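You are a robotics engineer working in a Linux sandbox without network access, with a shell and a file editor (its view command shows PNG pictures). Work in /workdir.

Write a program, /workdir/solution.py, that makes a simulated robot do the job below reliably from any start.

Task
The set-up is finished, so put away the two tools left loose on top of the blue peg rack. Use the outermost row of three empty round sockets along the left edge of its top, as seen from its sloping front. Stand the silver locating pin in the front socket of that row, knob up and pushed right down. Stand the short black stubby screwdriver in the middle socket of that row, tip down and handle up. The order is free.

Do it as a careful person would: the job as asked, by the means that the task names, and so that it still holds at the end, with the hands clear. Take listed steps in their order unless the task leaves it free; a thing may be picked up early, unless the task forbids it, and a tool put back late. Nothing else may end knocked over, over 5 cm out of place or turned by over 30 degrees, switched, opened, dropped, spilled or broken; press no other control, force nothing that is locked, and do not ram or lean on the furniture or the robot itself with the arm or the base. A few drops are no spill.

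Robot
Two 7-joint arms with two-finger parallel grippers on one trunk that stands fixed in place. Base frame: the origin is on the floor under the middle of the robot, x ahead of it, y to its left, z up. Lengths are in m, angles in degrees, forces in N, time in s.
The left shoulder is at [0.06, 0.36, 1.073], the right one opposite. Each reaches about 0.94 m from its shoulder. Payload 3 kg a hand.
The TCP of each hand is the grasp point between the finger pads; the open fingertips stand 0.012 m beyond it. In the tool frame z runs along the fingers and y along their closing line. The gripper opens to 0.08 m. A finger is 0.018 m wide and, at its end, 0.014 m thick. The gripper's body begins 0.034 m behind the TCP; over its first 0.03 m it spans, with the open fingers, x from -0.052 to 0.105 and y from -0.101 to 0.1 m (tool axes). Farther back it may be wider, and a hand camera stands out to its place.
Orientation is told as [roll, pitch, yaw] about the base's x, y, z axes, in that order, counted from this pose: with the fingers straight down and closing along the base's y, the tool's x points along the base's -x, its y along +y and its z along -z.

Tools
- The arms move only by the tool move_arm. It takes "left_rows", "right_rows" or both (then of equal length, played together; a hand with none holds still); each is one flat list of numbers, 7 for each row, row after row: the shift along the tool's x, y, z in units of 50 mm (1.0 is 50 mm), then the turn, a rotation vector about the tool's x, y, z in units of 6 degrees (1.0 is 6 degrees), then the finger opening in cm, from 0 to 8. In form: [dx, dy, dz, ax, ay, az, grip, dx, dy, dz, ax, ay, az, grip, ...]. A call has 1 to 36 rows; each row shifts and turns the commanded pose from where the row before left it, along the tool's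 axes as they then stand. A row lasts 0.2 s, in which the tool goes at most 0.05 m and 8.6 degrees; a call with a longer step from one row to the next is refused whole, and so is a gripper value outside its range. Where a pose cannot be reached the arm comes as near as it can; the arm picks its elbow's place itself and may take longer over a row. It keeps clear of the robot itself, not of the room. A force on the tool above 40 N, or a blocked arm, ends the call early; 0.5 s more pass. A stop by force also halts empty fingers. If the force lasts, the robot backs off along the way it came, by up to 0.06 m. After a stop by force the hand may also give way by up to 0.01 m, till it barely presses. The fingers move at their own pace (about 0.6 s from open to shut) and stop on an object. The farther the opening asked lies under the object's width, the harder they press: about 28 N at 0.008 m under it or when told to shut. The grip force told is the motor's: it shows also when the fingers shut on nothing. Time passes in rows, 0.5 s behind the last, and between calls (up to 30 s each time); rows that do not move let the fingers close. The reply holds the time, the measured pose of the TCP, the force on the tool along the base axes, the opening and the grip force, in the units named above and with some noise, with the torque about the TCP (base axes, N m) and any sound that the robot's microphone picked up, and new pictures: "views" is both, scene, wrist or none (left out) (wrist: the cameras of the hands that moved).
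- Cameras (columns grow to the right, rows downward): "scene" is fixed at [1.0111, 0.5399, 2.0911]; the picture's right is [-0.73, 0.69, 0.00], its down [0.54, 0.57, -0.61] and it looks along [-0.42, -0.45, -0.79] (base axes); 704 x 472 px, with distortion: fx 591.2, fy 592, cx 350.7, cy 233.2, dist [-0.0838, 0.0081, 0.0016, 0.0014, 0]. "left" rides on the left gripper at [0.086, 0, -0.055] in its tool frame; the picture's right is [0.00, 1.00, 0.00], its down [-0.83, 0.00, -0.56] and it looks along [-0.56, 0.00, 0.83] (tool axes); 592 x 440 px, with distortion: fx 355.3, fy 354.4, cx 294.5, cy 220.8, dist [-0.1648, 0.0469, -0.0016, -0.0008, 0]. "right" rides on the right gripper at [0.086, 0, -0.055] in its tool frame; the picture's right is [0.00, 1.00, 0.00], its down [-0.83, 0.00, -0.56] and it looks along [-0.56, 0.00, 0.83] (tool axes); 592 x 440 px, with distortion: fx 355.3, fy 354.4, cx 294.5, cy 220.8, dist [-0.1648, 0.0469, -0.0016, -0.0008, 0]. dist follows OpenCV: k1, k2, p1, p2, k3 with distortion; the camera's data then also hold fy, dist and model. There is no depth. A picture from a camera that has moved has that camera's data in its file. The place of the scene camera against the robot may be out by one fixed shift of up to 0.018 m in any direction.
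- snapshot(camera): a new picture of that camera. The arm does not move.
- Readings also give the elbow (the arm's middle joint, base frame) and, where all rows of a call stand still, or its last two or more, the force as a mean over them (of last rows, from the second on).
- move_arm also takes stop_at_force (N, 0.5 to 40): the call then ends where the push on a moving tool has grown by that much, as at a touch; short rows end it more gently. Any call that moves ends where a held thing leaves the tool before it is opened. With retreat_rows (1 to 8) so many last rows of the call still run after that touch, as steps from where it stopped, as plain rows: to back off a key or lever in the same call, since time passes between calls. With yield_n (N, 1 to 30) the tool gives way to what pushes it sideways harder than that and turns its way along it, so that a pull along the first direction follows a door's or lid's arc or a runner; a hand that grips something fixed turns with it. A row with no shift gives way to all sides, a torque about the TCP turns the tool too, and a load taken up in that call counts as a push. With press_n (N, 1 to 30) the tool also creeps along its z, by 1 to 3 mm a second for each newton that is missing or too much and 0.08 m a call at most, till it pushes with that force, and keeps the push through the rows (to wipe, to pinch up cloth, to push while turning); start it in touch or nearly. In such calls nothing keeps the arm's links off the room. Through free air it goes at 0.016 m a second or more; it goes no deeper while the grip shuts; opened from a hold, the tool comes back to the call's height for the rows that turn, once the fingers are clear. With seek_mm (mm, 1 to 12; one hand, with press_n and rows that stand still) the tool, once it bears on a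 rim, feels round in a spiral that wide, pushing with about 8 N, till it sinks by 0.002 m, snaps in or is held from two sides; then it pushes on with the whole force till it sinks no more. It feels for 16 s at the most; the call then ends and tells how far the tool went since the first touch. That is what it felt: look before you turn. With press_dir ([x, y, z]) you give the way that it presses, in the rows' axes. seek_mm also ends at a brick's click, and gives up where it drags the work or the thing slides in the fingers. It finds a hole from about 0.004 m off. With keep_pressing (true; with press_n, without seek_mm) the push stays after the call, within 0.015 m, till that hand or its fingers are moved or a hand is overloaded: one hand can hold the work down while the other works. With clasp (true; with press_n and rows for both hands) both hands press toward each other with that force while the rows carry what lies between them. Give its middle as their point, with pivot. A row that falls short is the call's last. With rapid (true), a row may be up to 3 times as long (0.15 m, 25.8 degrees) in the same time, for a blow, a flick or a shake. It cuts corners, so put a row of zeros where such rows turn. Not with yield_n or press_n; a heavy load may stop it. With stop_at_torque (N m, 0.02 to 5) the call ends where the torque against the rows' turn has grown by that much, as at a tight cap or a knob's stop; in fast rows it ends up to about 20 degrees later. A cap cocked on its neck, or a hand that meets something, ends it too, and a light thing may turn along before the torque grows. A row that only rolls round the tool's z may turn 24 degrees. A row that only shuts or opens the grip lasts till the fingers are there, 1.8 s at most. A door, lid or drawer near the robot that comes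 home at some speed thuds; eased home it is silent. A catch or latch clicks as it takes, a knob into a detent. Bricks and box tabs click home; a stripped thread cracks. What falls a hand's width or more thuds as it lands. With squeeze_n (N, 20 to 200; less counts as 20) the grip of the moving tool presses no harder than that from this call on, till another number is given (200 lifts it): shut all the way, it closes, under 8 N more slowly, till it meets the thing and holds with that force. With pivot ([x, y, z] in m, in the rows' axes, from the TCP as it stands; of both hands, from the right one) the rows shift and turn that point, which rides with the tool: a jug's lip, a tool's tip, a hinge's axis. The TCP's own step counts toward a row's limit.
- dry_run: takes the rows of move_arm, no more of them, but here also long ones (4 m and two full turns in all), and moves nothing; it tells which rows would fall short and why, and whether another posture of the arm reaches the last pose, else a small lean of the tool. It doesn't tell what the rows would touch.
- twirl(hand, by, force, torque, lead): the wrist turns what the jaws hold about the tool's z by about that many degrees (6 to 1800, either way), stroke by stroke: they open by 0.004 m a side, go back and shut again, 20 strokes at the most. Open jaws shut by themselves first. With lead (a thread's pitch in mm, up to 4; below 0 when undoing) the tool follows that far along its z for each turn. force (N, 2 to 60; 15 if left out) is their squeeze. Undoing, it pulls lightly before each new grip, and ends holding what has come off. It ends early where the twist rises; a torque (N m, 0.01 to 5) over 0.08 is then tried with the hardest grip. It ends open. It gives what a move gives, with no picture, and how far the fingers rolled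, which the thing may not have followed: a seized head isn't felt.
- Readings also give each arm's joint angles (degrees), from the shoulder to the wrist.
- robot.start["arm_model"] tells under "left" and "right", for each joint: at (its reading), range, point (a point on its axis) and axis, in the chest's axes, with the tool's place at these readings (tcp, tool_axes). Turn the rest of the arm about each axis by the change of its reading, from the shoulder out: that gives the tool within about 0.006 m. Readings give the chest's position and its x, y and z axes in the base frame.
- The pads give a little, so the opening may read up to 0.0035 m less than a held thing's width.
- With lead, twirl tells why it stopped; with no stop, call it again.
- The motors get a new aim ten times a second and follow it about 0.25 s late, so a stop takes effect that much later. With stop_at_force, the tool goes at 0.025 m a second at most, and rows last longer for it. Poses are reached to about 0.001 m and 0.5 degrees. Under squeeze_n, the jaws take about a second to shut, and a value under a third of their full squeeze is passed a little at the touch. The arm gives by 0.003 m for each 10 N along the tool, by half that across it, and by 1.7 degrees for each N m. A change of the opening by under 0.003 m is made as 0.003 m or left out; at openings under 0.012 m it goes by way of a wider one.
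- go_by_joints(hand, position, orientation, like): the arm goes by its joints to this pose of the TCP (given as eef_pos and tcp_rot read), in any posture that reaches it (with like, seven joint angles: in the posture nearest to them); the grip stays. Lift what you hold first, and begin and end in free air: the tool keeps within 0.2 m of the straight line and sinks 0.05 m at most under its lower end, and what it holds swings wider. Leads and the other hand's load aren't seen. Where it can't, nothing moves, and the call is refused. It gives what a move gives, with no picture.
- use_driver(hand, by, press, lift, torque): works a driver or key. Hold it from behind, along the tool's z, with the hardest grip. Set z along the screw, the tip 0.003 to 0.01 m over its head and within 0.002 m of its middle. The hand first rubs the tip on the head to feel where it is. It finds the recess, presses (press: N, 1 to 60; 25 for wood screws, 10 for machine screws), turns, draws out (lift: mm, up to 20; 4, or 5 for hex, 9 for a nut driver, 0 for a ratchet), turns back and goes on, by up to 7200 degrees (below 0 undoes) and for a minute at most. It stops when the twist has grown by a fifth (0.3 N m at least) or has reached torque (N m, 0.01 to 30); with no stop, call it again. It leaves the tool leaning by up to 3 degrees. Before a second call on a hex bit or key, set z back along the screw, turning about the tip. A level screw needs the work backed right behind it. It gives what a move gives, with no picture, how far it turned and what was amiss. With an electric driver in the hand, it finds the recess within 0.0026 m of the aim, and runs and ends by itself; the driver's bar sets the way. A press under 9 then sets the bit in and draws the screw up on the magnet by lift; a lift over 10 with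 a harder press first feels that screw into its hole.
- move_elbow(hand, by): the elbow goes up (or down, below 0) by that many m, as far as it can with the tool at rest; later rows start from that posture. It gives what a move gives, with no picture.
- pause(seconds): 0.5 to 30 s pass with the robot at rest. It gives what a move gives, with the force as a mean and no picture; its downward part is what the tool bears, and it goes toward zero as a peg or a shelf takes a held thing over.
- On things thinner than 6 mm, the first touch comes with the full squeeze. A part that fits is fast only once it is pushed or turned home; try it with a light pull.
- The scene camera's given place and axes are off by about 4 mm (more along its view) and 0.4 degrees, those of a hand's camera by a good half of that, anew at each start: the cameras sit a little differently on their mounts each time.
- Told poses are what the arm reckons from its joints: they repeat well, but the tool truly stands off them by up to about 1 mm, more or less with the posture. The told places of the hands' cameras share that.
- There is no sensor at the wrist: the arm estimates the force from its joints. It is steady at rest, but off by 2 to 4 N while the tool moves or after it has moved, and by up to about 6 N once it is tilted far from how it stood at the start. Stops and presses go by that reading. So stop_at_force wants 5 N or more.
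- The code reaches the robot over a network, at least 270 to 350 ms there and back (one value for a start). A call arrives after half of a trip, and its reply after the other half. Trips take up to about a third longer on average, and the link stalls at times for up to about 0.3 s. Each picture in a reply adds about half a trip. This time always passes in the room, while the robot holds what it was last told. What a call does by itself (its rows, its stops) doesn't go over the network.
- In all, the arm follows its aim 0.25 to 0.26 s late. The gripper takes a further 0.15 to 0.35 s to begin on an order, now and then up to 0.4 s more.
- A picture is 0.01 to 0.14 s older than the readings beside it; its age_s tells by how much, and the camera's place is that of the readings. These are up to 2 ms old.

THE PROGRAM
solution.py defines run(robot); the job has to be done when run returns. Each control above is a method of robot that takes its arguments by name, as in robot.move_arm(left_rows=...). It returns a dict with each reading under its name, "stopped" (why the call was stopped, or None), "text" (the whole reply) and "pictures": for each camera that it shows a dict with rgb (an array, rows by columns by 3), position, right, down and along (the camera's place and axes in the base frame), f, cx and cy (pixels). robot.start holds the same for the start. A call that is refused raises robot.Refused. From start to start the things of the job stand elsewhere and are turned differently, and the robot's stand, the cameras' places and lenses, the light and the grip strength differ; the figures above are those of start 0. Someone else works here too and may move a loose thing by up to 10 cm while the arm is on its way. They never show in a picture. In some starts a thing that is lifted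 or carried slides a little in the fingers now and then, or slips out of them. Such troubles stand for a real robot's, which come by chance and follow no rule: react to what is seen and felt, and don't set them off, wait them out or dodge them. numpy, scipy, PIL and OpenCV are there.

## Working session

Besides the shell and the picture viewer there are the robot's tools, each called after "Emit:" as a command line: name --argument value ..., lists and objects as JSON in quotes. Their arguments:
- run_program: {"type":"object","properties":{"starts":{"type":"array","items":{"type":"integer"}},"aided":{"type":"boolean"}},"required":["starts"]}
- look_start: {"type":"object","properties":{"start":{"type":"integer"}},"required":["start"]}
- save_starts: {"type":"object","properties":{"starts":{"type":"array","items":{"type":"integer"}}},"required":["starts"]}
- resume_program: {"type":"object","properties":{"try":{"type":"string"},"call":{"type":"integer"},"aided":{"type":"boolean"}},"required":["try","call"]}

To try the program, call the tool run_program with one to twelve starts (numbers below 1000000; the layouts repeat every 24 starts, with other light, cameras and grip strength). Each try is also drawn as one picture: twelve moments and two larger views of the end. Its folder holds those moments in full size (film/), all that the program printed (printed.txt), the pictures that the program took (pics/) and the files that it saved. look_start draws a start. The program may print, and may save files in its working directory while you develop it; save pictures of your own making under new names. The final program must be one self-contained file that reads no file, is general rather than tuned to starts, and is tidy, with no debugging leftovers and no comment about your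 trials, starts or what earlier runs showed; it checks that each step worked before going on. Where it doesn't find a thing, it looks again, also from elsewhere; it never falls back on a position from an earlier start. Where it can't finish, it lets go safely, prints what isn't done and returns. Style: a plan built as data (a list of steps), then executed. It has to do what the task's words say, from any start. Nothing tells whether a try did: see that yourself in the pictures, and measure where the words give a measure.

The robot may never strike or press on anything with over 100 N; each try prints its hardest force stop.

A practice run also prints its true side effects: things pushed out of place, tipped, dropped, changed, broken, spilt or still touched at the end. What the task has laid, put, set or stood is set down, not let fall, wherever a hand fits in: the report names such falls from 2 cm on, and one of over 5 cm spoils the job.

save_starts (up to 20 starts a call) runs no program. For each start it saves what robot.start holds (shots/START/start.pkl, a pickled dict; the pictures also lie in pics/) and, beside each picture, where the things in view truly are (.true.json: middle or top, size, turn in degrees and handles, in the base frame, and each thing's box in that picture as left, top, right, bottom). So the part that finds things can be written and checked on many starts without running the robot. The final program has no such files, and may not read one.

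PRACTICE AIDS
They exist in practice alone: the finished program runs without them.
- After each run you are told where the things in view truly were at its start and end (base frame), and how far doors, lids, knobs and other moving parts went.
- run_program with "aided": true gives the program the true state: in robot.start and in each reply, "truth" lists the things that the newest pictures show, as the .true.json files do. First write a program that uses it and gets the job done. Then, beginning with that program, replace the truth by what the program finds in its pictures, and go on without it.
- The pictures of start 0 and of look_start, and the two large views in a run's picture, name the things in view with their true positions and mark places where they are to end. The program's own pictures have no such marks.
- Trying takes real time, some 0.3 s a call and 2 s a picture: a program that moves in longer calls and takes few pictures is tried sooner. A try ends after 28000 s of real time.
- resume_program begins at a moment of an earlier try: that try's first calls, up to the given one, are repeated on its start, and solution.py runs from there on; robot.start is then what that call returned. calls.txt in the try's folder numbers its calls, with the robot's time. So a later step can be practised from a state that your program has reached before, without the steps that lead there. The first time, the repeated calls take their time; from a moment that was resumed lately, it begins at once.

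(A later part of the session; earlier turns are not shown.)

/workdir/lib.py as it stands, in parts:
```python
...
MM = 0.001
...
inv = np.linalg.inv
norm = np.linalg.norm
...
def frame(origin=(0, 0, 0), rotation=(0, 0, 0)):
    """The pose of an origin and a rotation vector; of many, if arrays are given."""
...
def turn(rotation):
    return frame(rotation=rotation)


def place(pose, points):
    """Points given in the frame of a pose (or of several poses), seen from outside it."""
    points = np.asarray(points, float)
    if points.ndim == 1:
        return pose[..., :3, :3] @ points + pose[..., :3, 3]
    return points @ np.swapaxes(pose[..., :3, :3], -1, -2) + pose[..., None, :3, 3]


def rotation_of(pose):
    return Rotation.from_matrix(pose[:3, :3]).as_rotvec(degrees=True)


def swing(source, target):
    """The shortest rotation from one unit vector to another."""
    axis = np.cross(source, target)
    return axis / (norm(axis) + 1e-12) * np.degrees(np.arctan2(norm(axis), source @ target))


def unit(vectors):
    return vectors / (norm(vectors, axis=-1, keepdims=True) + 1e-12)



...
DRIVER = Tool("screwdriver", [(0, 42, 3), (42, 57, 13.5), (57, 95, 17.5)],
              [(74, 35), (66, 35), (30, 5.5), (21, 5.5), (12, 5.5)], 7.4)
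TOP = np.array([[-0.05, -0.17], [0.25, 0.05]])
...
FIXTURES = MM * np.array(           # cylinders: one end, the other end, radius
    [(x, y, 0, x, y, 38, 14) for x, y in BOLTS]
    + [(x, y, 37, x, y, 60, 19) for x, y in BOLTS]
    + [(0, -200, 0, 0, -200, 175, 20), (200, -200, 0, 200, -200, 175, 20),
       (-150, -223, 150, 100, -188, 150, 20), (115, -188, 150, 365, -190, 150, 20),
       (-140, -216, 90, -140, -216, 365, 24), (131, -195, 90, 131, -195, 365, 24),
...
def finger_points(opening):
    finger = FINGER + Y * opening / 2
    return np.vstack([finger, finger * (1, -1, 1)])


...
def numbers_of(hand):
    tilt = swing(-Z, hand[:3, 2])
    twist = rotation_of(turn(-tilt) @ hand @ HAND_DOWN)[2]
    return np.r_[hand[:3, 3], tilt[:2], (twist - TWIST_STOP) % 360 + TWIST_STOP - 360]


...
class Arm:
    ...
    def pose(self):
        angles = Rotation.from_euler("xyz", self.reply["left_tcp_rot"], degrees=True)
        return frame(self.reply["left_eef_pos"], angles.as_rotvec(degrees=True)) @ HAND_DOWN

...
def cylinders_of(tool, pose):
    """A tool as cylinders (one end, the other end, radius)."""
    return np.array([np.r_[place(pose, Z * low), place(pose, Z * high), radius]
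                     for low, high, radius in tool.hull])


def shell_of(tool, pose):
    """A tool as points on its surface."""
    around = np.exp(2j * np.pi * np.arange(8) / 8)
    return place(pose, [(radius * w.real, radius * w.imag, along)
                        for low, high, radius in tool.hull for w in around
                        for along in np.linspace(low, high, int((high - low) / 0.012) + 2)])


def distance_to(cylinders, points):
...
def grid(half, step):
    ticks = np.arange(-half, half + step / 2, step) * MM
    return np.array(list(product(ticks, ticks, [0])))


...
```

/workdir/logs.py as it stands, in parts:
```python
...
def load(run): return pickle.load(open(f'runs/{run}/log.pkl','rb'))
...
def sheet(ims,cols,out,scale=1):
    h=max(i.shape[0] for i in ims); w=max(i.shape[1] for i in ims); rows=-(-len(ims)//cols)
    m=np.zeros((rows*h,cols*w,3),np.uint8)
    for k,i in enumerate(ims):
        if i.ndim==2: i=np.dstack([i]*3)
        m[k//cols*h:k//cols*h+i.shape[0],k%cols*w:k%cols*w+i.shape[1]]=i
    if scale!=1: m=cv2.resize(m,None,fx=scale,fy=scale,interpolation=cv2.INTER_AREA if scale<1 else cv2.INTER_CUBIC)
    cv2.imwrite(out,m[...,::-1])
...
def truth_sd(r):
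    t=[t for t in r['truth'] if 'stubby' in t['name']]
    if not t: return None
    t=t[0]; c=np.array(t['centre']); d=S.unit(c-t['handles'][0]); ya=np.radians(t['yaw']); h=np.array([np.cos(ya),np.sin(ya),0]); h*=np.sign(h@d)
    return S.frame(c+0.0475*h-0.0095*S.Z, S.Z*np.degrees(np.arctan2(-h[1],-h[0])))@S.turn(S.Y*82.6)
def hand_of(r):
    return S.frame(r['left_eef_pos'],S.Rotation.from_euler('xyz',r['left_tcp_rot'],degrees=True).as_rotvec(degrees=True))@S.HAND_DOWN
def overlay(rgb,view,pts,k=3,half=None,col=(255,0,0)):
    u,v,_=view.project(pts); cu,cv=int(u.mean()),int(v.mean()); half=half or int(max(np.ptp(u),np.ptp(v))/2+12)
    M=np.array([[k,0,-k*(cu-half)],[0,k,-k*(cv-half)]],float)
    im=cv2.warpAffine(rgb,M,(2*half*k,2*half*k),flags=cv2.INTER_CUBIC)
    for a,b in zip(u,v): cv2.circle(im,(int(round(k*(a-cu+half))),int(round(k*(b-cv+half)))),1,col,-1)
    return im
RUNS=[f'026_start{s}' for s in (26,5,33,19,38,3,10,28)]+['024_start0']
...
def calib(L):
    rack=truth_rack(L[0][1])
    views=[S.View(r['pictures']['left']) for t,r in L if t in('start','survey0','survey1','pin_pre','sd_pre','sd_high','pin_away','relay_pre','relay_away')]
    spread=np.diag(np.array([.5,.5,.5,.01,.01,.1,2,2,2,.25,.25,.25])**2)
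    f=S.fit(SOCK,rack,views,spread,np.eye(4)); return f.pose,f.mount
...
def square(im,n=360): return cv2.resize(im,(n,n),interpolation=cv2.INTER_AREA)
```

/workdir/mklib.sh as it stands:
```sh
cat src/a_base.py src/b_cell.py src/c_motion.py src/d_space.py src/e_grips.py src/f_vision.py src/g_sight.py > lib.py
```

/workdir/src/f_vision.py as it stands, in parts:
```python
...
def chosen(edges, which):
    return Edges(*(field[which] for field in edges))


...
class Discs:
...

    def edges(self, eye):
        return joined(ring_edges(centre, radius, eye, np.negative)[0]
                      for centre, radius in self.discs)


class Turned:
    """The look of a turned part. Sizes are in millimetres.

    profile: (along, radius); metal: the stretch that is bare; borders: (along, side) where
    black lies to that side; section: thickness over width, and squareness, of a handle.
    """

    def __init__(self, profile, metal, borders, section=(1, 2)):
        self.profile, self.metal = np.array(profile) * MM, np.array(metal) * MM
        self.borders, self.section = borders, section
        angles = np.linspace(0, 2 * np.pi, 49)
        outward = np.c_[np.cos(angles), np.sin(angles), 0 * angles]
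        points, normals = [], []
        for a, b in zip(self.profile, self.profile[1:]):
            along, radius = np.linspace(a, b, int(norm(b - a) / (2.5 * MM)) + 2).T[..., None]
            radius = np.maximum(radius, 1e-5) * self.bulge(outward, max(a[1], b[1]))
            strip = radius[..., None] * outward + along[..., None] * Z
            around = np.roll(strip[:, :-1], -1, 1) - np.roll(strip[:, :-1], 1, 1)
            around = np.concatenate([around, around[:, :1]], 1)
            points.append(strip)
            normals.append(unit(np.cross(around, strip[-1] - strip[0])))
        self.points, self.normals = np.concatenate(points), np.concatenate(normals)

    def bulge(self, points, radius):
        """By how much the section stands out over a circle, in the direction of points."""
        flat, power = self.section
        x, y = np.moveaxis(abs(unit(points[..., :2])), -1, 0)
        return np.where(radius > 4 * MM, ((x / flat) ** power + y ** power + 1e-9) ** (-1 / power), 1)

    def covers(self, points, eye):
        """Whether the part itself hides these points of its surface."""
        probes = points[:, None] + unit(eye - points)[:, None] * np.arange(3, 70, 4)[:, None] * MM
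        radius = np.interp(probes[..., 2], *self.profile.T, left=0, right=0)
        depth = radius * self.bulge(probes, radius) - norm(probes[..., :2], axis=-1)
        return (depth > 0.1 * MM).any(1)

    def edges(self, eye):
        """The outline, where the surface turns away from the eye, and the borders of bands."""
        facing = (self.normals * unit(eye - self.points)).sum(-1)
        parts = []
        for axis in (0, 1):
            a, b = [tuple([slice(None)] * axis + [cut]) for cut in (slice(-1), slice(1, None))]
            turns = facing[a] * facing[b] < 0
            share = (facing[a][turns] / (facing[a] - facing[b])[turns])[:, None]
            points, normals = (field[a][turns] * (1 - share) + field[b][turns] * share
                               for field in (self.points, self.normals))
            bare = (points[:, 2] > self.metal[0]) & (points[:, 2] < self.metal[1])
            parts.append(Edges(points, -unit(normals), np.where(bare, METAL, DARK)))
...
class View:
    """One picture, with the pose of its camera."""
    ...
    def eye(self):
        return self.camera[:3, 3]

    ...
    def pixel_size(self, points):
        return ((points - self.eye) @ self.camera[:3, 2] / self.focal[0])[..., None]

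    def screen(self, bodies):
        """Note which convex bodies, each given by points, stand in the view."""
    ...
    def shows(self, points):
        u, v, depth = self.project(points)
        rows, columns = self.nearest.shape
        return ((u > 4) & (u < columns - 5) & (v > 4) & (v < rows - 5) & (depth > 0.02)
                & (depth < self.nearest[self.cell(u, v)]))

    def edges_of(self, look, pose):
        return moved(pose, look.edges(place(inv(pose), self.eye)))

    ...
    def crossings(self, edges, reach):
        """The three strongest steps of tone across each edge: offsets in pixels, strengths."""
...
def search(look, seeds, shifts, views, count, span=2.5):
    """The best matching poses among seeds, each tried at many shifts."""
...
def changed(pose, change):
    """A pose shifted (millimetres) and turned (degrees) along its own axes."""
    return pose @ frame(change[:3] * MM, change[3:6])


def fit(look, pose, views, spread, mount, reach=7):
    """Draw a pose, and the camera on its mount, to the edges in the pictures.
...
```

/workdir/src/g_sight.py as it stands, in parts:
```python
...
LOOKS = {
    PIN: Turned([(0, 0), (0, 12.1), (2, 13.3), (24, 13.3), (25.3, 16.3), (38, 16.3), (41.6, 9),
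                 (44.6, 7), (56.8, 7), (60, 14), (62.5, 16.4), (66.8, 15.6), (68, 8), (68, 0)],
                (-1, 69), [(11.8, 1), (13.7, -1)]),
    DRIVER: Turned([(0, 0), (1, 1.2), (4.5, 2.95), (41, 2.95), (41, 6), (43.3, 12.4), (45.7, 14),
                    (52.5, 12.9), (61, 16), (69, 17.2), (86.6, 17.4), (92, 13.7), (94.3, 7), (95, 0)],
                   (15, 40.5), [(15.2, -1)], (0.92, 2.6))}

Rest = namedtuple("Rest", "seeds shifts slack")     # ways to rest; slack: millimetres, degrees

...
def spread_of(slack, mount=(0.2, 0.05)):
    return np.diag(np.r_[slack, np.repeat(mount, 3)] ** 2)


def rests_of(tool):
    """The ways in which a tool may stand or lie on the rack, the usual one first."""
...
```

```bash
cd /workdir; cat >> src/g_sight.py <<'E'


def ring_of(cylinder):
    """Points on the two rims of a cylinder."""
    ends, radius = cylinder[:6].reshape(2, 1, 3), cylinder[6]
    rim = place(turn(swing(Z, unit(ends[1, 0] - ends[0, 0]) + 1e-6))
                @ turn(Z * np.arange(0, 360, 30)[:, None]), X * radius)
    return (ends + rim).reshape(-1, 3)


class Sight:
    """What is known from the pictures: where the rack, the hand's camera and the tools are."""

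    def __init__(self, arm):
        self.arm = arm
        self.rack = None
        self.mount = np.eye(4)
        self.spread = spread_of((5, 5, 3, 0.01, 0.01, 1), (2, 0.25))
        self.tools = {}

    def view(self):
        reply = self.arm.robot.snapshot(camera="left")
        view = View(reply["pictures"]["left"])
        view.fingers = np.split(place(self.arm.pose, finger_points(self.arm.width)), 2)
        return view

    def prepare(self, views, tools, fixtures=FIXTURES[:9]):
        """Tell views of the camera's true place and of what stands in their way."""
        bodies = [place(self.rack, ring_of(each)) for each in fixtures]
        bodies += [ring_of(each) for tool, pose in tools.items() for each in cylinders_of(tool, pose)]
        for view in views:
            view.camera = view.told @ self.mount
            view.screen(bodies + view.fingers)

    def others(self, tool):
        return {other: pose for other, pose in self.tools.items() if other is not tool}

    def fits_in(self, tool, pose):
        """Whether a tool could be there: on the top and clear of the fixtures."""
        local = inv(self.rack) @ pose
        middle = place(local, Z * 0.05)[:2]
        return ((TOP[0] < middle) & (middle < TOP[1])).all() and distance_to(
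            FIXTURES, shell_of(tool, local)) > -3 * MM

    def candidates(self, tool, views, rest):
        self.prepare(views, self.others(tool))
        found = search(LOOKS[tool], self.rack @ np.array(rest.seeds), rest.shifts @ self.rack[:3, :3].T,
                       views, 40)
        poses = [pose for _, pose in found if self.fits_in(tool, pose)][:8]
        return [fit(LOOKS[tool], pose, views, spread_of(rest.slack), self.mount) for pose in poses]
E
sh mklib.sh; cat >> logs.py <<'E'
class FakeArm: pass
def sight_of(L):
    s=S.Sight(FakeArm()); s.rack,s.mount=calib(L); return s
def full_view(r):
    v=S.View(r['pictures']['left']); v.fingers=np.split(S.place(hand_of(r),S.finger_points(r['left_gripper_width'])),2); return v
def err(pose,true):
    d=S.inv(true)@pose
    return np.r_[(S.place(pose,S.Z*.045)-S.place(true,S.Z*.045))*1000,S.norm(S.swing(S.Z,d[:3,2]))].round(1)
E
cat > t.py <<'E'
from logs import *
import time
np.set_printoptions(precision=2,suppress=True,linewidth=160)
for run in RUNS[:8]:
    L=load(run); s=sight_of(L); D=dict(L)
    views=[full_view(D[t]) for t in ('survey0','survey1')]
    for tool,tr in ((S.DRIVER,truth_sd),(S.PIN,truth_pin)):
        true=tr(D['survey1']); out=[]; t=time.time()
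        for rest in S.rests_of(tool):
            c=sorted(s.candidates(tool,views,rest),key=lambda f:-f.score)
            good=[f for f in c if S.norm(err(f.pose,true))<8]; bad=[f for f in c if S.norm(err(f.pose,true))>=8]
            out+=['|']+([round(good[0].score,2),good[0].seen,err(good[0].pose,true)] if good else [])+['bad',round(bad[0].score,2) if bad else 0]
        print(run[4:],tool.name[:3],*out,round(time.time()-t,1))
E
time python3 t.py
```

```text
start26 scr | 0.47 262 [1.9 0.2 0.4 0.9] bad 0.15 | bad 0.15 3.8
start26 pin | 0.39 277 [ 0.7 -0.4  0.4  0.3] bad 0.16 | bad 0.07 | bad 0.15 3.5
start5 scr | 0.37 257 [0.7 0.  0.1 1.1] bad 0.17 | bad 0.17 4.0
start5 pin | 0.33 298 [-0.1  1.   0.1  0.3] bad 0.17 | bad 0.12 | bad 0.11 3.5
start33 scr | 0.44 252 [ 0.8 -0.4 -0.1  0.9] bad 0.15 | bad 0.24 3.8
start33 pin | 0.55 335 [0.6 0.2 0.6 0.1] bad 0.15 | bad 0.11 | bad 0.15 3.3
start19 scr | 0.37 260 [ 0.1 -0.8  0.6  0.6] bad 0.14 | bad 0.16 3.8
start19 pin | 0.28 278 [ 0.5 -0.5  0.3  0.1] bad 0.17 | bad 0.12 | bad 0.12 3.3
start38 scr | 0.36 232 [ 0.3 -0.5  0.5  1. ] bad 0.19 | bad 0.19 3.8
start38 pin | 0.48 306 [-0.4  0.8  0.7  0.2] bad 0.14 | bad 0.11 | bad 0.14 3.3
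start3 scr | 0.44 245 [0.  1.1 0.1 1.2] bad 0.14 | bad 0.16 3.6
start3 pin | 0.43 340 [-0.5  1.   0.8  0.1] bad 0.18 | bad 0.12 | bad 0.11 3.4
start10 scr | 0.47 251 [-0.2  0.8  0.6  1. ] bad 0.16 | bad 0.13 3.6
start10 pin | 0.53 344 [-0.2  0.2  0.8  0.2] bad 0.16 | bad 0.12 | bad 0.13 3.2
start28 scr | 0.44 250 [-0.1 -2.2  0.5  1.2] bad 0.19 | bad 0.24 3.5
start28 pin | 0.35 291 [ 0.1 -1.2  0.3  0.3] bad 0.16 | bad 0.11 | bad 0.13 3.2
real	0m57.300s
user	0m57.244s
sys	0m0.204s
```

```bash
cd /workdir; cat > t.py <<'E'
from logs import *
import time
np.set_printoptions(precision=2,suppress=True,linewidth=160)
def in_hand(s,tool,grasp,hand,view):
    s.prepare([view],{},())
    axes=(S.inv(hand@S.inv(grasp))@hand)[:3,:3]
    def spread(shift,angles):
        sp=S.spread_of(np.zeros(6)); sp[:3,:3]=axes@np.diag(np.square(shift))@axes.T; sp[3:6,3:6]=axes@np.diag(np.square(angles))@axes.T; return sp
    seeds=[hand@S.turn(S.Y*p)@S.inv(grasp) for p in range(-30,31,5)]
    shifts=S.grid(18,1.5)[:,[0,2,1]]@hand[:3,:3].T
    kept=S.fit(S.LOOKS[tool],hand@S.inv(grasp),[view],spread((1,1,1),(1.5,1.5,1.5)),s.mount)
    c=[S.fit(S.LOOKS[tool],p,[view],spread((3,1,3),(1.5,4,1.5)),s.mount) for _,p in S.search(S.LOOKS[tool],seeds,shifts,[view],6,3)]
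    return kept,max(c,key=lambda f:f.score)
ims=[]
for run in RUNS:
    L=load(run); s=sight_of(L); D=dict(L)
    for tool,tr,pre in ((S.PIN,truth_pin,'pin'),(S.DRIVER,truth_sd,'relay'),(S.DRIVER,truth_sd,'sd')):
        if pre+'_at' not in D: continue
        grasp=S.inv(tr(D[pre+'_at']))@hand_of(D[pre+'_at'])
        for tag in ('_held','_over'):
            r=D[pre+tag]; hand=hand_of(r); v=full_view(r); t=time.time(); k,b=in_hand(s,tool,grasp,hand,v)
            def show(f):
                d=S.inv(hand)@f.pose@grasp
                return [round(f.score,2),f.seen,(d[:3,3]*1000).round(1),S.rotation_of(d).round(1)]
            e=''
            if tool is S.PIN:
                T=[q for q in r['truth'] if 'locating' in q['name']][0]; e=((S.place(b.pose,S.Z*.034)-T['centre'])*1000).round(1),T['tilt']
            print(run[4:],pre+tag,*show(k),'|',*show(b),*e)
E
time python3 t.py
```

```text
start26 pin_held 0.4 142 [ 0.1  0.8 -0.4] [-0.1 -0.3  0. ] | 0.4 139 [ 0.1  0.8 -0.5] [-0.1 -0.3  0. ] [ 1.1 -0.5  0.4] 0
start26 pin_over 0.42 140 [-0.1  0.6 -0.3] [-0.1  0.2 -0. ] | 0.42 140 [-0.4  0.6 -0.1] [-0.1  0.4  0. ] [-0.1 -0.6 -0.6] 0
start5 pin_held 0.38 128 [ 1.2 -0.7 -1. ] [-0.5 -0.1  0.1] | 0.4 126 [ 1.5 -0.7 -1.3] [-0.3  0.   0.1] [-1.5  1.5  0.6] 0
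start5 pin_over 0.39 129 [-0.2 -0.4 -0.2] [-0.2  0.6  0. ] | 0.39 132 [-0.2 -0.4 -0.1] [-0.1  0.6  0. ] [ 0.   0.7 -0.1] 0
start33 pin_held 0.45 157 [ 0.1 -0.2 -1.1] [-0.2 -0.1  0.2] | 0.45 159 [ 0.1 -0.2 -1.2] [-0.2 -0.   0.2] [-0.4  0.3  0.9] 0
start33 pin_over 0.39 163 [-0.7 -0.1 -0.2] [-0.1  0.1  0. ] | 0.41 162 [-0.7 -0.  -0.3] [ 0.  -0.2 -0. ] [ 0.2 -0.6  0.3] 0
start19 pin_held 0.42 135 [ 0.4  0.2 -0.8] [-0.1  0.  -0. ] | 0.42 136 [ 0.8  0.2 -1.2] [ 0.  -0.2 -0. ] [0.6 0.8 0.7] 0
start19 pin_over 0.04 141 [ 0.5  0.3 -0.4] [ 0.7 -0.4  0. ] | 0.43 171 [ 2.4  1.1 13. ] [-2.4  0.2 -0.1] [ 0.4 -0.   1.2] 3
start38 pin_held 0.42 140 [ 0.9  0.1 -0.3] [ 0.4 -0.3 -0. ] | 0.42 138 [ 1.2  0.1 -0.5] [ 0.4 -0.5  0. ] [0.6 1.3 0.5] 0
start38 pin_over 0.4 139 [ 0.7  0.3 -0.3] [ 0.6  0.1 -0. ] | 0.4 136 [ 1.2  0.3 -0.8] [ 0.6 -0.1  0. ] [0.7 1.  1.4] 0
start38 relay_held 0.21 20 [ 0.1  0.6 -0.2] [-0.1 -0.1  0.4] | 0.12 40 [12.3  0.6  3.1] [ 0. 14. -1.]
start38 relay_over 0.19 26 [-0.4  1.6 -0.6] [ 0.1 -0.  -1. ] | 0.15 36 [ 17.4   0.8 -13.9] [-0.  24.  -0.4]
start38 sd_held 0.29 86 [-1.6 -0.2 -0.6] [-0.9  1.2  0.8] | 0.29 84 [-1.9 -0.2 -0.5] [-0.9  2.1  0.8]
start38 sd_over 0.24 84 [-1.1  0.  -0.4] [-0.5  0.7  0.7] | 0.24 93 [-3.8  0.1 -0.3] [-0.4 10.7  0.5]
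start3 pin_held 0.46 126 [ 0.6  0.8 -0.4] [ 0.1 -0.3 -0.1] | 0.47 125 [ 0.6  0.8 -0.4] [ 0.1 -0.  -0.1] [-0.3  1.   0.4] 0
start3 pin_over 0.42 127 [ 0.6  0.7 -0.6] [-0.1 -0.5  0.1] | 0.42 129 [ 0.7  0.7 -0.7] [-0.1 -0.6  0.1] [-0.9 -0.3  1. ] 0
start10 pin_held 0.47 124 [ 0.3  0.9 -1.1] [ 0.3 -0.1 -0.1] | 0.47 124 [ 0.3  0.9 -1.2] [ 0.3  0.1 -0.1] [-0.1  1.2  0.8] 0
start10 pin_over 0.4 124 [ 0.8  0.1 -1. ] [ 0.  0. -0.] | 0.41 120 [ 2.9  0.1 -3.4] [-0.  -1.8  0. ] [3.8 2.2 2.4] 0
start28 pin_held 0.43 136 [-0.8  0.4 -0.4] [-0.1  0.   0. ] | 0.43 136 [-0.7  0.4 -0.6] [-0.1 -0.2 -0. ] [-0.1 -0.5  0.1] 0
start28 pin_over 0.41 136 [-0.5  0.4 -0.4] [-0.   0.1  0. ] | 0.42 135 [-0.4  0.4 -0.5] [ 0. -0.  0.] [ 0.6 -0.1  0.5] 0
start28 relay_held 0.09 79 [-0.1 -0.3  0.1] [-0.   0.   0.7] | 0.19 94 [-7.6 -0.   3.4] [ -0.5 -30.6   0.7]
start28 relay_over 0.19 77 [-0.4 -0.2 -2.7] [-0.4 -1.8  0.9] | 0.22 77 [-3.2 -0.4 -1.3] [-0.3 -5.7  1.4]
start28 sd_held 0.26 83 [-1.2 -0.5  0.6] [-0.4  1.   0.4] | 0.29 82 [-1.5 -0.5  0.8] [-0.3  4.3  0.4]
start28 sd_over 0.21 87 [-2.3 -0.2  0.8] [ 0.3  1.5 -0. ] | 0.27 83 [-3.1 -0.2  0.4] [-0.3  5.3  0.3]
start0 pin_held 0.4 168 [ 0.7 -0.3 -0.9] [-0.7 -0.6  0.3] | 0.4 168 [ 0.6 -0.2 -1. ] [-0.6 -0.3  0.3] [-0.2  0.3  0.8] 0
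start0 pin_over 0.44 168 [ 0.4  0.1 -0.9] [-0.2 -0.   0.1] | 0.44 168 [ 0.5  0.1 -1. ] [-0.2 -0.   0.1] [-0.1  0.8  0.6] 1
start0 relay_held 0.07 16 [-0.6  0.3 -0.3] [ 0.3  0.1 -0.8] | 0.1 40 [ 10.4   1.3 -17.6] [ 0.   4.3 -0.1]
start0 relay_over 0.16 29 [-0.6  1.  -0.7] [ 0.  -0.1 -0.1] | 0.09 41 [ 10.6  -0.3 -18.1] [-0.2 10.2  0.6]
start0 sd_held 0.19 108 [-1.8  0.3  1.1] [-1.   1.7  0.7] | 0.22 100 [-3.3  0.2  1.5] [-0.8  6.3  0.8]
start0 sd_over 0.22 108 [-2.5 -0.1  1.3] [-0.7  1.5  0.4] | 0.24 107 [-5.8  0.5  2.7] [ 0.1  8.7 -0.3]
real	0m3.383s
user	0m3.382s
sys	0m0.172s
```

```bash
cd /workdir; sed -i 's/cv2.circle(im,(int(round(k\*(a-cu+half))),int(round(k\*(b-cv+half)))),1,col,-1)/cv2.circle(im,(int(round(k*(a-cu+half))),int(round(k*(b-cv+half)))),k-1,col,-1)/' logs.py; cat > t.py <<'E'
from logs import *
ims=[]
for run in RUNS:
    L=load(run); s=sight_of(L); D=dict(L)
    for tool,tr,pre in ((S.DRIVER,truth_sd,'relay'),(S.DRIVER,truth_sd,'sd')):
        if pre+'_at' not in D: continue
        grasp=S.inv(tr(D[pre+'_at']))@hand_of(D[pre+'_at'])
        r=D[pre+'_over']; hand=hand_of(r); v=full_view(r); s.prepare([v],{},())
        e=v.edges_of(S.LOOKS[tool],hand@S.inv(grasp)); e=S.chosen(e,v.shows(e.points))
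        print(np.round(S.numbers_of(grasp),3))
        ims.append(square(overlay(r['pictures']['left']['rgb'],v,e.points,k=3,half=170),500))
sheet(ims[0::2]+ims[1::2],3,'m.png')
E
python3 t.py
```

```text
[-1.0000e-02 -0.0000e+00  2.2000e-02  1.0759e+01 -8.1029e+01  7.4790e+00]
[-2.00e-03 -0.00e+00  7.40e-02  3.80e-02 -4.19e+01  8.90e-02]
[-1.00e-03 -0.00e+00  7.40e-02  1.46e-01 -8.19e+01 -1.20e-02]
[-3.0000e-03  0.0000e+00  7.4000e-02  1.2100e-01 -4.2098e+01  4.9900e-01]
[-8.0000e-03  0.0000e+00  2.1000e-02  1.8700e-01 -6.7199e+01  2.9000e-01]
[-2.00e-03 -0.00e+00  7.50e-02  1.81e-01 -4.19e+01 -1.30e-02]
```

View /workdir/m.png

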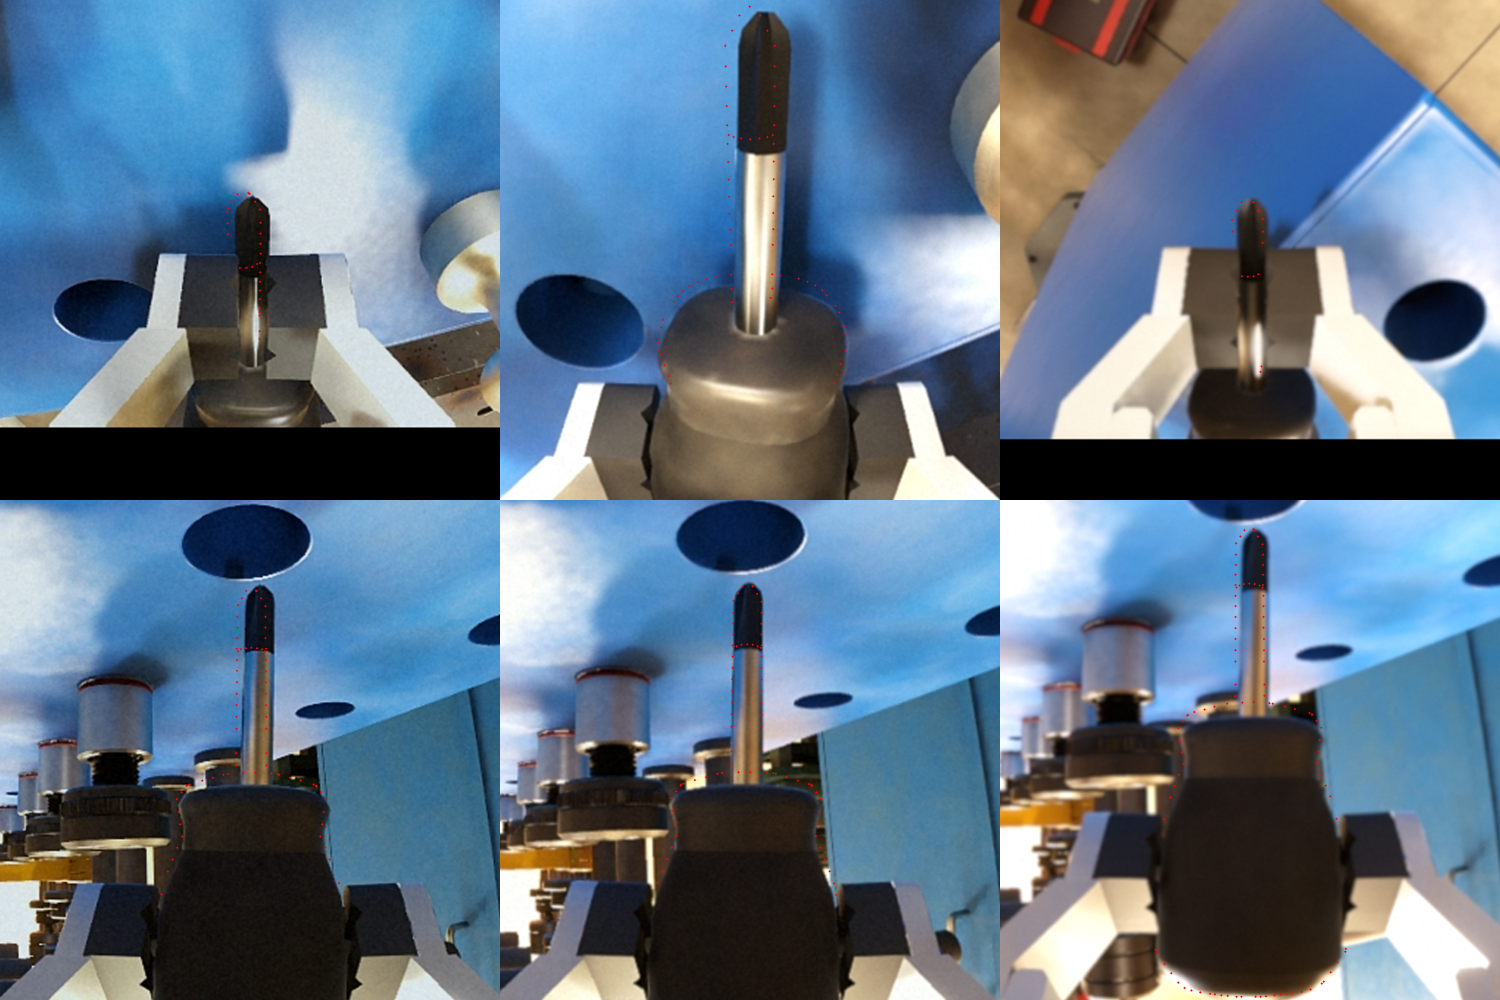

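```bash
cd /workdir; python3 - <<'E'
s=open('src/f_vision.py').read()
a=s.index('class Turned:'); b=s.index('    def edges(self, eye):\n        """The outline')
s=s[:a]+'''class Turned:
    """The look of a turned part, or of one that is nearly so. Sizes are in millimetres.

    profile: (along, half width); metal: the stretch that is bare; borders: (along, side) where
    black lies to that side; sections: (along, thickness over width, squareness, centre x, y).
    """

    def __init__(self, profile, metal, borders, sections=((0, 1, 2, 0, 0),)):
        self.profile, self.metal, self.borders = np.array(profile) * MM, np.array(metal) * MM, borders
        self.sections = np.array(sections) * (MM, 1, 1, MM, MM)
        angles = np.linspace(0, 2 * np.pi, 49)
        points, normals = [], []
        for a, b in zip(self.profile, self.profile[1:]):
            along, radius = np.linspace(a, b, int(norm(b - a) / (2.5 * MM)) + 2).T[..., None]
            flat, power, x, y = self.section(along)
            radius = (radius + 1e-5) / self.size(np.cos(angles), np.sin(angles), flat, power)
            strip = np.dstack([x + radius * np.cos(angles), y + radius * np.sin(angles),
                               along + 0 * angles])
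            around = np.roll(strip[:, :-1], -1, 1) - np.roll(strip[:, :-1], 1, 1)
            around = np.concatenate([around, around[:, :1]], 1)
            points.append(strip)
            normals.append(unit(np.cross(around, strip[-1] - strip[0])))
        self.points, self.normals = np.concatenate(points), np.concatenate(normals)

    def section(self, along):
        return [np.interp(along, self.sections[:, 0], column) for column in self.sections.T[1:]]

    @staticmethod
    def size(x, y, flat, power):
        """The half width of the section that goes through a point."""
        return (abs(x / flat) ** power + abs(y) ** power) ** (1 / power)

    def covers(self, points, eye):
        """Whether the part itself hides these points of its surface."""
        probes = points[:, None] + unit(eye - points)[:, None] * np.arange(3, 70, 4)[:, None] * MM
        flat, power, x, y = self.section(probes[..., 2])
        size = self.size(probes[..., 0] - x, probes[..., 1] - y, flat, power)
        return (size < np.interp(probes[..., 2], *self.profile.T, left=0, right=0) - 0.1 * MM).any(1)

'''+s[b:]
open('src/f_vision.py','w').write(s)
s=open('src/g_sight.py').read()
s=s.replace("(15, 40.5), [(15.2, -1)], (0.92, 2.6))}","(15, 40.5), [(15.2, -1)], [(41, 1, 2, 0, 0), (43, .92, 2.6, 0, -1)])}")
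open('src/g_sight.py','w').write(s)
E
sh mklib.sh; cat > cal.py <<'E'
from logs import *
from scipy.optimize import least_squares
from scipy.sparse import lil_matrix
np.set_printoptions(precision=2,suppress=True,linewidth=180)
MM=S.MM
def prof(p): return [(0,0),(0,p[0]),(p[1],p[2]),(p[3],p[2]),(p[3],7),(p[4],p[5]),(p[6],p[7]),(52,p[8]),(56,p[9]),(61,p[10]),(69,p[11]),(p[12],p[13]),(91.5,p[14]),(p[15],7),(p[15]+.5,0)]
def secs(p): return [(p[3]-.5,1,2,0,0),(p[3],*p[17:21]),(70,*p[21:25])]
def make(p): return S.Turned(prof(p),(15,p[3]-.5),[(p[16],-1)],secs(p))
p0=np.array([.8,4,2.95,42.3,43.5,12,45.7,14,12.9,14,16,17.2,86.6,17.4,13.9,94.3,14.7, .9,2.8,0,-1, .92,2.6,0,-1.])
ps=np.array([.5,1,.3,2,2,1,1,1,1,1,1,1,1,1,1,1,1, .1,.5,2,2, .05,.5,2,2])
groups=[]
import sys
for run in RUNS:
    L=load(run); s=sight_of(L); D=dict(L)
    if not run.startswith('024'): groups.append(dict(s=s,lying=True,pose=truth_sd(D['survey1']),obs=[(full_view(D[t]),np.eye(4)) for t in ('survey0','survey1')]))
    for pre in ('relay','sd'):
        if pre+'_at' not in D: continue
        pose=truth_sd(D[pre+'_at']); h0=hand_of(D[pre+'_at'])
        groups.append(dict(s=s,lying=True,pose=pose,obs=[(full_view(D[pre+t]),np.eye(4)) for t in ('_pre','_at')]))
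        groups.append(dict(s=s,lying=False,pose=pose,obs=[(full_view(D[pre+t]),hand_of(D[pre+t])@S.inv(h0)) for t in ('_held','_over','_high') if pre+t in D]))
def sdist(P,poly):
    a,b=poly[:-1],poly[1:]; d=b-a; t=np.clip(((P[...,None,:]-a)*d).sum(-1)/(d*d).sum(-1),0,1)
    dist=np.linalg.norm(P[...,None,:]-a-t[...,None]*d,axis=-1).min(-1)
    return np.where(P[...,1]<np.interp(P[...,0],*poly.T,left=-1,right=-1),-dist,dist)
N=len(p0); x=np.r_[p0,np.tile([0,1.2,0,.7,0,0],len(groups))]
def poseof(g,c): return S.changed(g['pose'],np.r_[c[:5],0])
for reach in (7,4,3,2):
    look=make(x[:N]); obs=[]
    for k,g in enumerate(groups):
        R=[]
        for v,T in g['obs']:
            g['s'].prepare([v],{},S.FIXTURES[:9] if g['lying'] else ())
            pose=T@poseof(g,x[N+6*k:N+6*k+6]); e=v.edges_of(look,pose); e=S.chosen(e,v.shows(e.points))
            off,st=v.crossings(e,reach); ok=st[:,0]>6; px=v.pixel_size(e.points)
            P=e.points+e.inward*px*off[:,:1]; loc=S.place(S.inv(pose),e.points)
            border=(abs(loc[:,2]-x[16]*MM)<1e-6); ok&=(e.tone==S.DARK)
            Ti=S.inv(T); R.append((S.place(Ti,P)[ok],S.unit(P-v.eye)[ok]@Ti[:3,:3].T,px[ok,0],border[ok]))
        obs.append([np.concatenate(q) for q in zip(*R)])
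    def res(x):
        p=x[:N]; poly=np.array(prof(p)); sec=np.array(secs(p)); out=[(p-p0)/ps*.5]
        for k,(g,(P,d,px,border)) in enumerate(zip(groups,obs)):
            c=x[N+6*k:N+6*k+6]; Ti=S.inv(poseof(g,c)); P=S.place(Ti,P)/MM; d=d@Ti[:3,:3].T
            Q=P[:,None]+d[:,None]*np.arange(-6,6.1,.75)[:,None]
            fl,pw,ox,oy=[np.interp(Q[...,2],sec[:,0],q) for q in sec.T[1:]]
            r=sdist(np.dstack([Q[...,2],S.Turned.size(Q[...,0]-ox,Q[...,1]-oy,fl,pw)]),poly).min(1)
            A=(d[:,:2]**2).sum(1); B=(P[:,:2]*d[:,:2]).sum(1); C=(P[:,:2]**2).sum(1)-p[2]**2
            t=(-B-np.sqrt(np.maximum(B*B-A*C,0)))/A
            r=np.where(border,(P[:,2]+t*d[:,2]-p[16])*np.sqrt(A),r)
            sig=np.array([.7,1.5,1,1.5,.7,.5]) if g['lying'] else np.array([1,1.5,1,1.5,1,.5])
            m=x[N:].reshape(-1,6).mean(0)*[1,1,1,1,1,0]
            out+=[(r/(px/MM)-c[5]),(c-m)/sig]
        return np.concatenate(out)
    n=len(res(x)); sp=lil_matrix((n,len(x))); sp[:,:N]=1; i=N
    for k,o in enumerate(obs): sp[i:i+len(o[0])+6,N+6*k:N+6*k+6]=1; i+=len(o[0])+6
    r=least_squares(res,x,jac_sparsity=sp,loss='cauchy',f_scale=.6,max_nfev=12,diff_step=None,x_scale=np.r_[ps,np.ones(len(x)-N)])
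    x=r.x; print(reach,n,np.median(abs(r.fun)).round(3),x[:N],flush=True)
print(x[N:].reshape(-1,6)); print(x[N:].reshape(-1,6).mean(0)); np.save('cal.npy',x)
print(np.round(prof(x),1).tolist(),np.round(secs(x),2).tolist())
E
time python3 cal.py
```

```text
7 3349 0.585 [ 0.68  3.9   2.91 43.54 44.45 11.92 45.87 13.7  12.7  13.55 15.42 16.8  86.58 17.1  14.05 94.22 15.78  0.91  2.67 -0.82 -0.36  0.93  2.5  -0.82 -0.53]
4 3324 0.444 [ 0.76  3.78  2.94 43.58 44.46 11.9  46.01 13.62 12.71 13.02 15.48 16.76 86.63 17.08 14.26 94.25 15.76  0.92  2.65 -0.71 -0.32  0.93  2.6  -0.58 -0.49]
3 3206 0.407 [ 0.82  3.72  2.95 43.61 44.5  11.87 46.03 13.6  12.66 13.02 15.45 16.76 86.68 17.08 14.28 94.29 15.79  0.93  2.63 -0.65 -0.23  0.94  2.56 -0.52 -0.47]
2 3067 0.361 [ 0.87  3.71  2.96 43.54 44.54 11.85 46.04 13.61 12.68 13.02 15.46 16.78 86.69 17.1  14.29 94.29 15.78  0.94  2.61 -0.63 -0.3   0.95  2.53 -0.51 -0.44]
[[-0.21  0.81  0.71  0.82 -0.08  0.  ]
 [-0.01  1.3  -0.48  0.62 -0.   -0.3 ]
 [-0.16  0.9  -0.45  0.68  0.05 -0.02]
 [-0.45  1.31 -0.56  0.61 -0.34 -0.16]
 [-0.16  1.16  0.08  0.69 -0.06 -0.01]
 [-0.04  0.8   0.15  0.42  0.02  0.21]
 [-0.16  1.14  0.28  0.69 -0.02 -0.1 ]
 [ 0.02  1.71  0.36  0.95  0.05  0.13]
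 [-0.05  1.82  0.34  1.14  0.19  0.08]
 [ 0.11  0.75  0.69  0.9   0.18  0.05]
 [-0.08  1.18  0.22  0.68 -0.01  0.21]
 [-0.15  1.84  0.92  0.2   0.08 -0.08]
 [-0.17  2.13  0.45  0.62 -0.2  -0.16]
 [-0.25  1.4   0.32  0.91 -0.24 -0.11]
 [-0.13  0.56 -0.58  0.77  0.05 -0.02]
 [ 0.08  0.43  0.42  0.36  0.05 -0.08]
 [ 0.08  1.12 -0.11  0.42  0.23 -0.18]
 [-0.07  0.97  0.19  0.73 -0.01  0.01]
 [-0.07  1.22 -0.27  0.53  0.06 -0.1 ]
 [ 0.07  1.65 -0.36  0.6   0.12 -0.08]]
[-0.09  1.21  0.11  0.67  0.01 -0.04]
[[0.0, 0.0], [0.0, 0.9], [3.7, 3.0], [43.5, 3.0], [43.5, 7.0], [44.5, 11.8], [46.0, 13.6], [52.0, 12.7], [56.0, 13.0], [61.0, 15.5], [69.0, 16.8], [86.7, 17.1], [91.5, 14.3], [94.3, 7.0], [94.8, 0.0]] [[43.04, 1.0, 2.0, 0.0, 0.0], [43.54, 0.94, 2.61, -0.63, -0.3], [70.0, 0.95, 2.53, -0.51, -0.44]]
real	1m15.004s
user	1m14.844s
sys	0m0.280s
```

```bash
cd /workdir; python3 - <<'E'
s=open('src/g_sight.py').read()
a=s.index("    DRIVER: Turned("); b=s.index("Rest = namedtuple")
s=s[:a]+'''    DRIVER: Turned([(0, 0), (0, 0.9), (3.7, 2.95), (43.5, 2.95), (43.6, 7), (44.5, 11.8), (46, 13.6),
                    (52, 12.7), (56, 13), (61, 15.5), (69, 16.8), (86.7, 17.1), (91.5, 14.3),
                    (94.3, 7), (94.8, 0)], (16, 43), [(15.8, -1)],
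                   [(43.5, 1, 2, 0, 0), (43.6, 0.94, 2.6, -0.55, -0.4)])}

'''+s[b:]
open('src/g_sight.py','w').write(s)
s=open('logs.py').read()
s=s.replace("@S.turn(S.Y*82.6)","@S.turn(S.Y*82.6)@S.frame((-0.0001,0.0012,0.0001),(0.67,0,0))")
open('logs.py','w').write(s)
E
sh mklib.sh; cat > t.py <<'E'
from logs import *
import time
np.set_printoptions(precision=2,suppress=True,linewidth=160)
def in_hand(s,tool,grasp,hand,view):
    s.prepare([view],{},())
    axes=(S.inv(hand@S.inv(grasp))@hand)[:3,:3]; tcp=grasp[:3,3]/S.MM
    def spread(shift,angles):
        J=S.block_diag(axes,axes); J[:3,3:]=np.radians(np.cross(tcp,axes.T).T)
        sp=S.spread_of(np.zeros(6)); sp[:6,:6]=J@np.diag(np.square(np.r_[shift,angles]))@J.T; return sp
    seeds=[hand@S.turn(S.Y*p)@S.inv(grasp) for p in range(-30,31,5)]
    shifts=S.grid(18,1.5)[:,[0,2,1]]@hand[:3,:3].T
    kept=S.fit(S.LOOKS[tool],hand@S.inv(grasp),[view],spread((1,1,1),(1.5,1.5,1.5)),s.mount)
    c=[S.fit(S.LOOKS[tool],p,[view],spread((3,1,3),(1.5,4,1.5)),s.mount) for _,p in S.search(S.LOOKS[tool],seeds,shifts,[view],6,3)]
    b=max(c,key=lambda f:f.score); b=S.fit(S.LOOKS[tool],b.pose,[view],spread((3,1,3),(1.5,4,1.5)),s.mount)
    return kept,b
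ims=[]
for run in RUNS:
    L=load(run); s=sight_of(L); D=dict(L)
    for tool,tr,pre in ((S.DRIVER,truth_sd,'relay'),(S.DRIVER,truth_sd,'sd')):
        if pre+'_at' not in D: continue
        vs=[full_view(D[pre+t]) for t in ('_pre','_at')]; s.prepare(vs,{})
        f=S.fit(S.LOOKS[tool],tr(D[pre+'_at']),vs,S.spread_of((.7,5,5,8,1.5,.01)),s.mount); print('lying',round(f.score,2),err(f.pose,tr(D[pre+'_at'])))
        grasp=S.inv(f.pose)@hand_of(D[pre+'_at'])
        for tag in ('_held','_over','_high'):
            if pre+tag not in D: continue
            r=D[pre+tag]; hand=hand_of(r); v=full_view(r); t=time.time(); k,b=in_hand(s,tool,grasp,hand,v)
            def show(f):
                d=grasp@S.inv(hand)@f.pose
                return [round(f.score,2),f.seen,(d[:3,3]*1000).round(1),S.rotation_of(d).round(1)]
            print(run[4:],pre+tag,*show(k),'|',*show(b),np.sqrt(np.diag(b.spread))[[0,1,3,4]])
E
time python3 t.py
```

```text
lying 0.33 [-0.1 -0.   0.1  0.8]
start38 relay_held 0.26 20 [-0.3  0.   0.1] [ 0.3  0.1 -0. ] | 0.11 62 [  0.3   0.9 -13.7] [-0.8 21.6 -0.4] [1.4  0.4  0.48 0.71]
start38 relay_over 0.2 14 [-0.7  0.6  0.6] [0.2 0.3 0.2] | 0.21 28 [3.7 0.9 3.9] [-0.7 -5.3  0.3] [2.18 0.38 0.57 1.41]
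lying 0.41 [-0.3  0.3 -0.2  0.4]
start38 sd_held 0.32 84 [-0.1 -0.1  0.2] [ 0.2  0.  -0.3] | 0.33 83 [-0.  -0.1  0.1] [ 0.2  0.2 -0.7] [0.56 0.26 0.18 0.58]
start38 sd_over 0.31 82 [-0.7  0.1 -0.1] [ 0.   0.6 -0.1] | 0.31 83 [-0.7  0.1 -0.2] [-0.   0.8 -0.1] [0.57 0.26 0.17 0.59]
start38 sd_high 0.33 84 [-1.  -0.1 -0.2] [ 0.1  0.5 -0.1] | 0.33 84 [-1.1 -0.1 -0.1] [ 0.1  0.4 -0.3] [0.56 0.26 0.16 0.55]
lying 0.31 [-0.5 -1.5 -0.5  0.8]
start28 relay_held 0.29 91 [-1.7  0.5  0. ] [0.9 0.9 0.5] | 0.32 89 [-3.   0.4 -0.2] [0.7 2.1 0.9] [1.03 0.22 0.15 0.81]
start28 relay_over 0.21 89 [-2.  -0.3 -0.6] [1.  1.  0.1] | 0.19 86 [ 8.9 -0.9 -0. ] [ -0.1 -10.2  -0.2] [1.51 0.24 0.18 1.33]
lying 0.35 [ 0.3 -1.  -0.4  0.3]
start28 sd_held 0.34 84 [ 0.  -0.2 -0.4] [-0.4 -0.1 -0.2] | 0.35 84 [ 0.1 -0.2 -0.4] [-0.5 -0.1 -0.5] [0.61 0.26 0.18 0.65]
start28 sd_over 0.28 83 [ 0.6 -0.1  0.6] [-0.6  0.3  0. ] | 0.29 85 [ 0.5 -0.1  0.7] [-0.7  0.8  0.1] [0.61 0.27 0.17 0.62]
start28 sd_high 0.33 84 [1.1 0.1 0.9] [-0.5 -0.1  0.2] | 0.33 86 [1.1 0.1 0.9] [-0.5  0.   0.4] [0.6  0.26 0.16 0.58]
lying 0.3 [ 0.  -0.  -0.5  0.8]
start0 relay_held 0.12 18 [-0.  -0.5 -0. ] [-0.8  0.  -0.1] | 0.16 24 [-19.8   0.1   3. ] [-0.1 25.4 -0.2] [1.98 0.31 0.5  3.6 ]
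start0 relay_over 0.21 29 [-0.2  0.   0.5] [-0.4  0.3  0.1] | 0.15 30 [-19.5   0.3  -6.6] [-0.1 25.  -0.1] [2.19 0.3  0.53 3.04]
lying 0.31 [ 0.4  0.1 -0.1  0.1]
start0 sd_held 0.26 107 [ 0.1  0.6 -0.2] [0.3 0.1 0.1] | 0.26 107 [ 0.2  0.6 -0.3] [0.3 0.2 0.3] [0.57 0.27 0.18 0.55]
start0 sd_over 0.27 108 [1.  0.1 0.6] [0.  0.4 0.1] | 0.28 109 [1.  0.1 0.6] [0.  0.8 0.2] [0.57 0.27 0.18 0.55]
real	0m1.824s
user	0m1.860s
sys	0m0.103s
```

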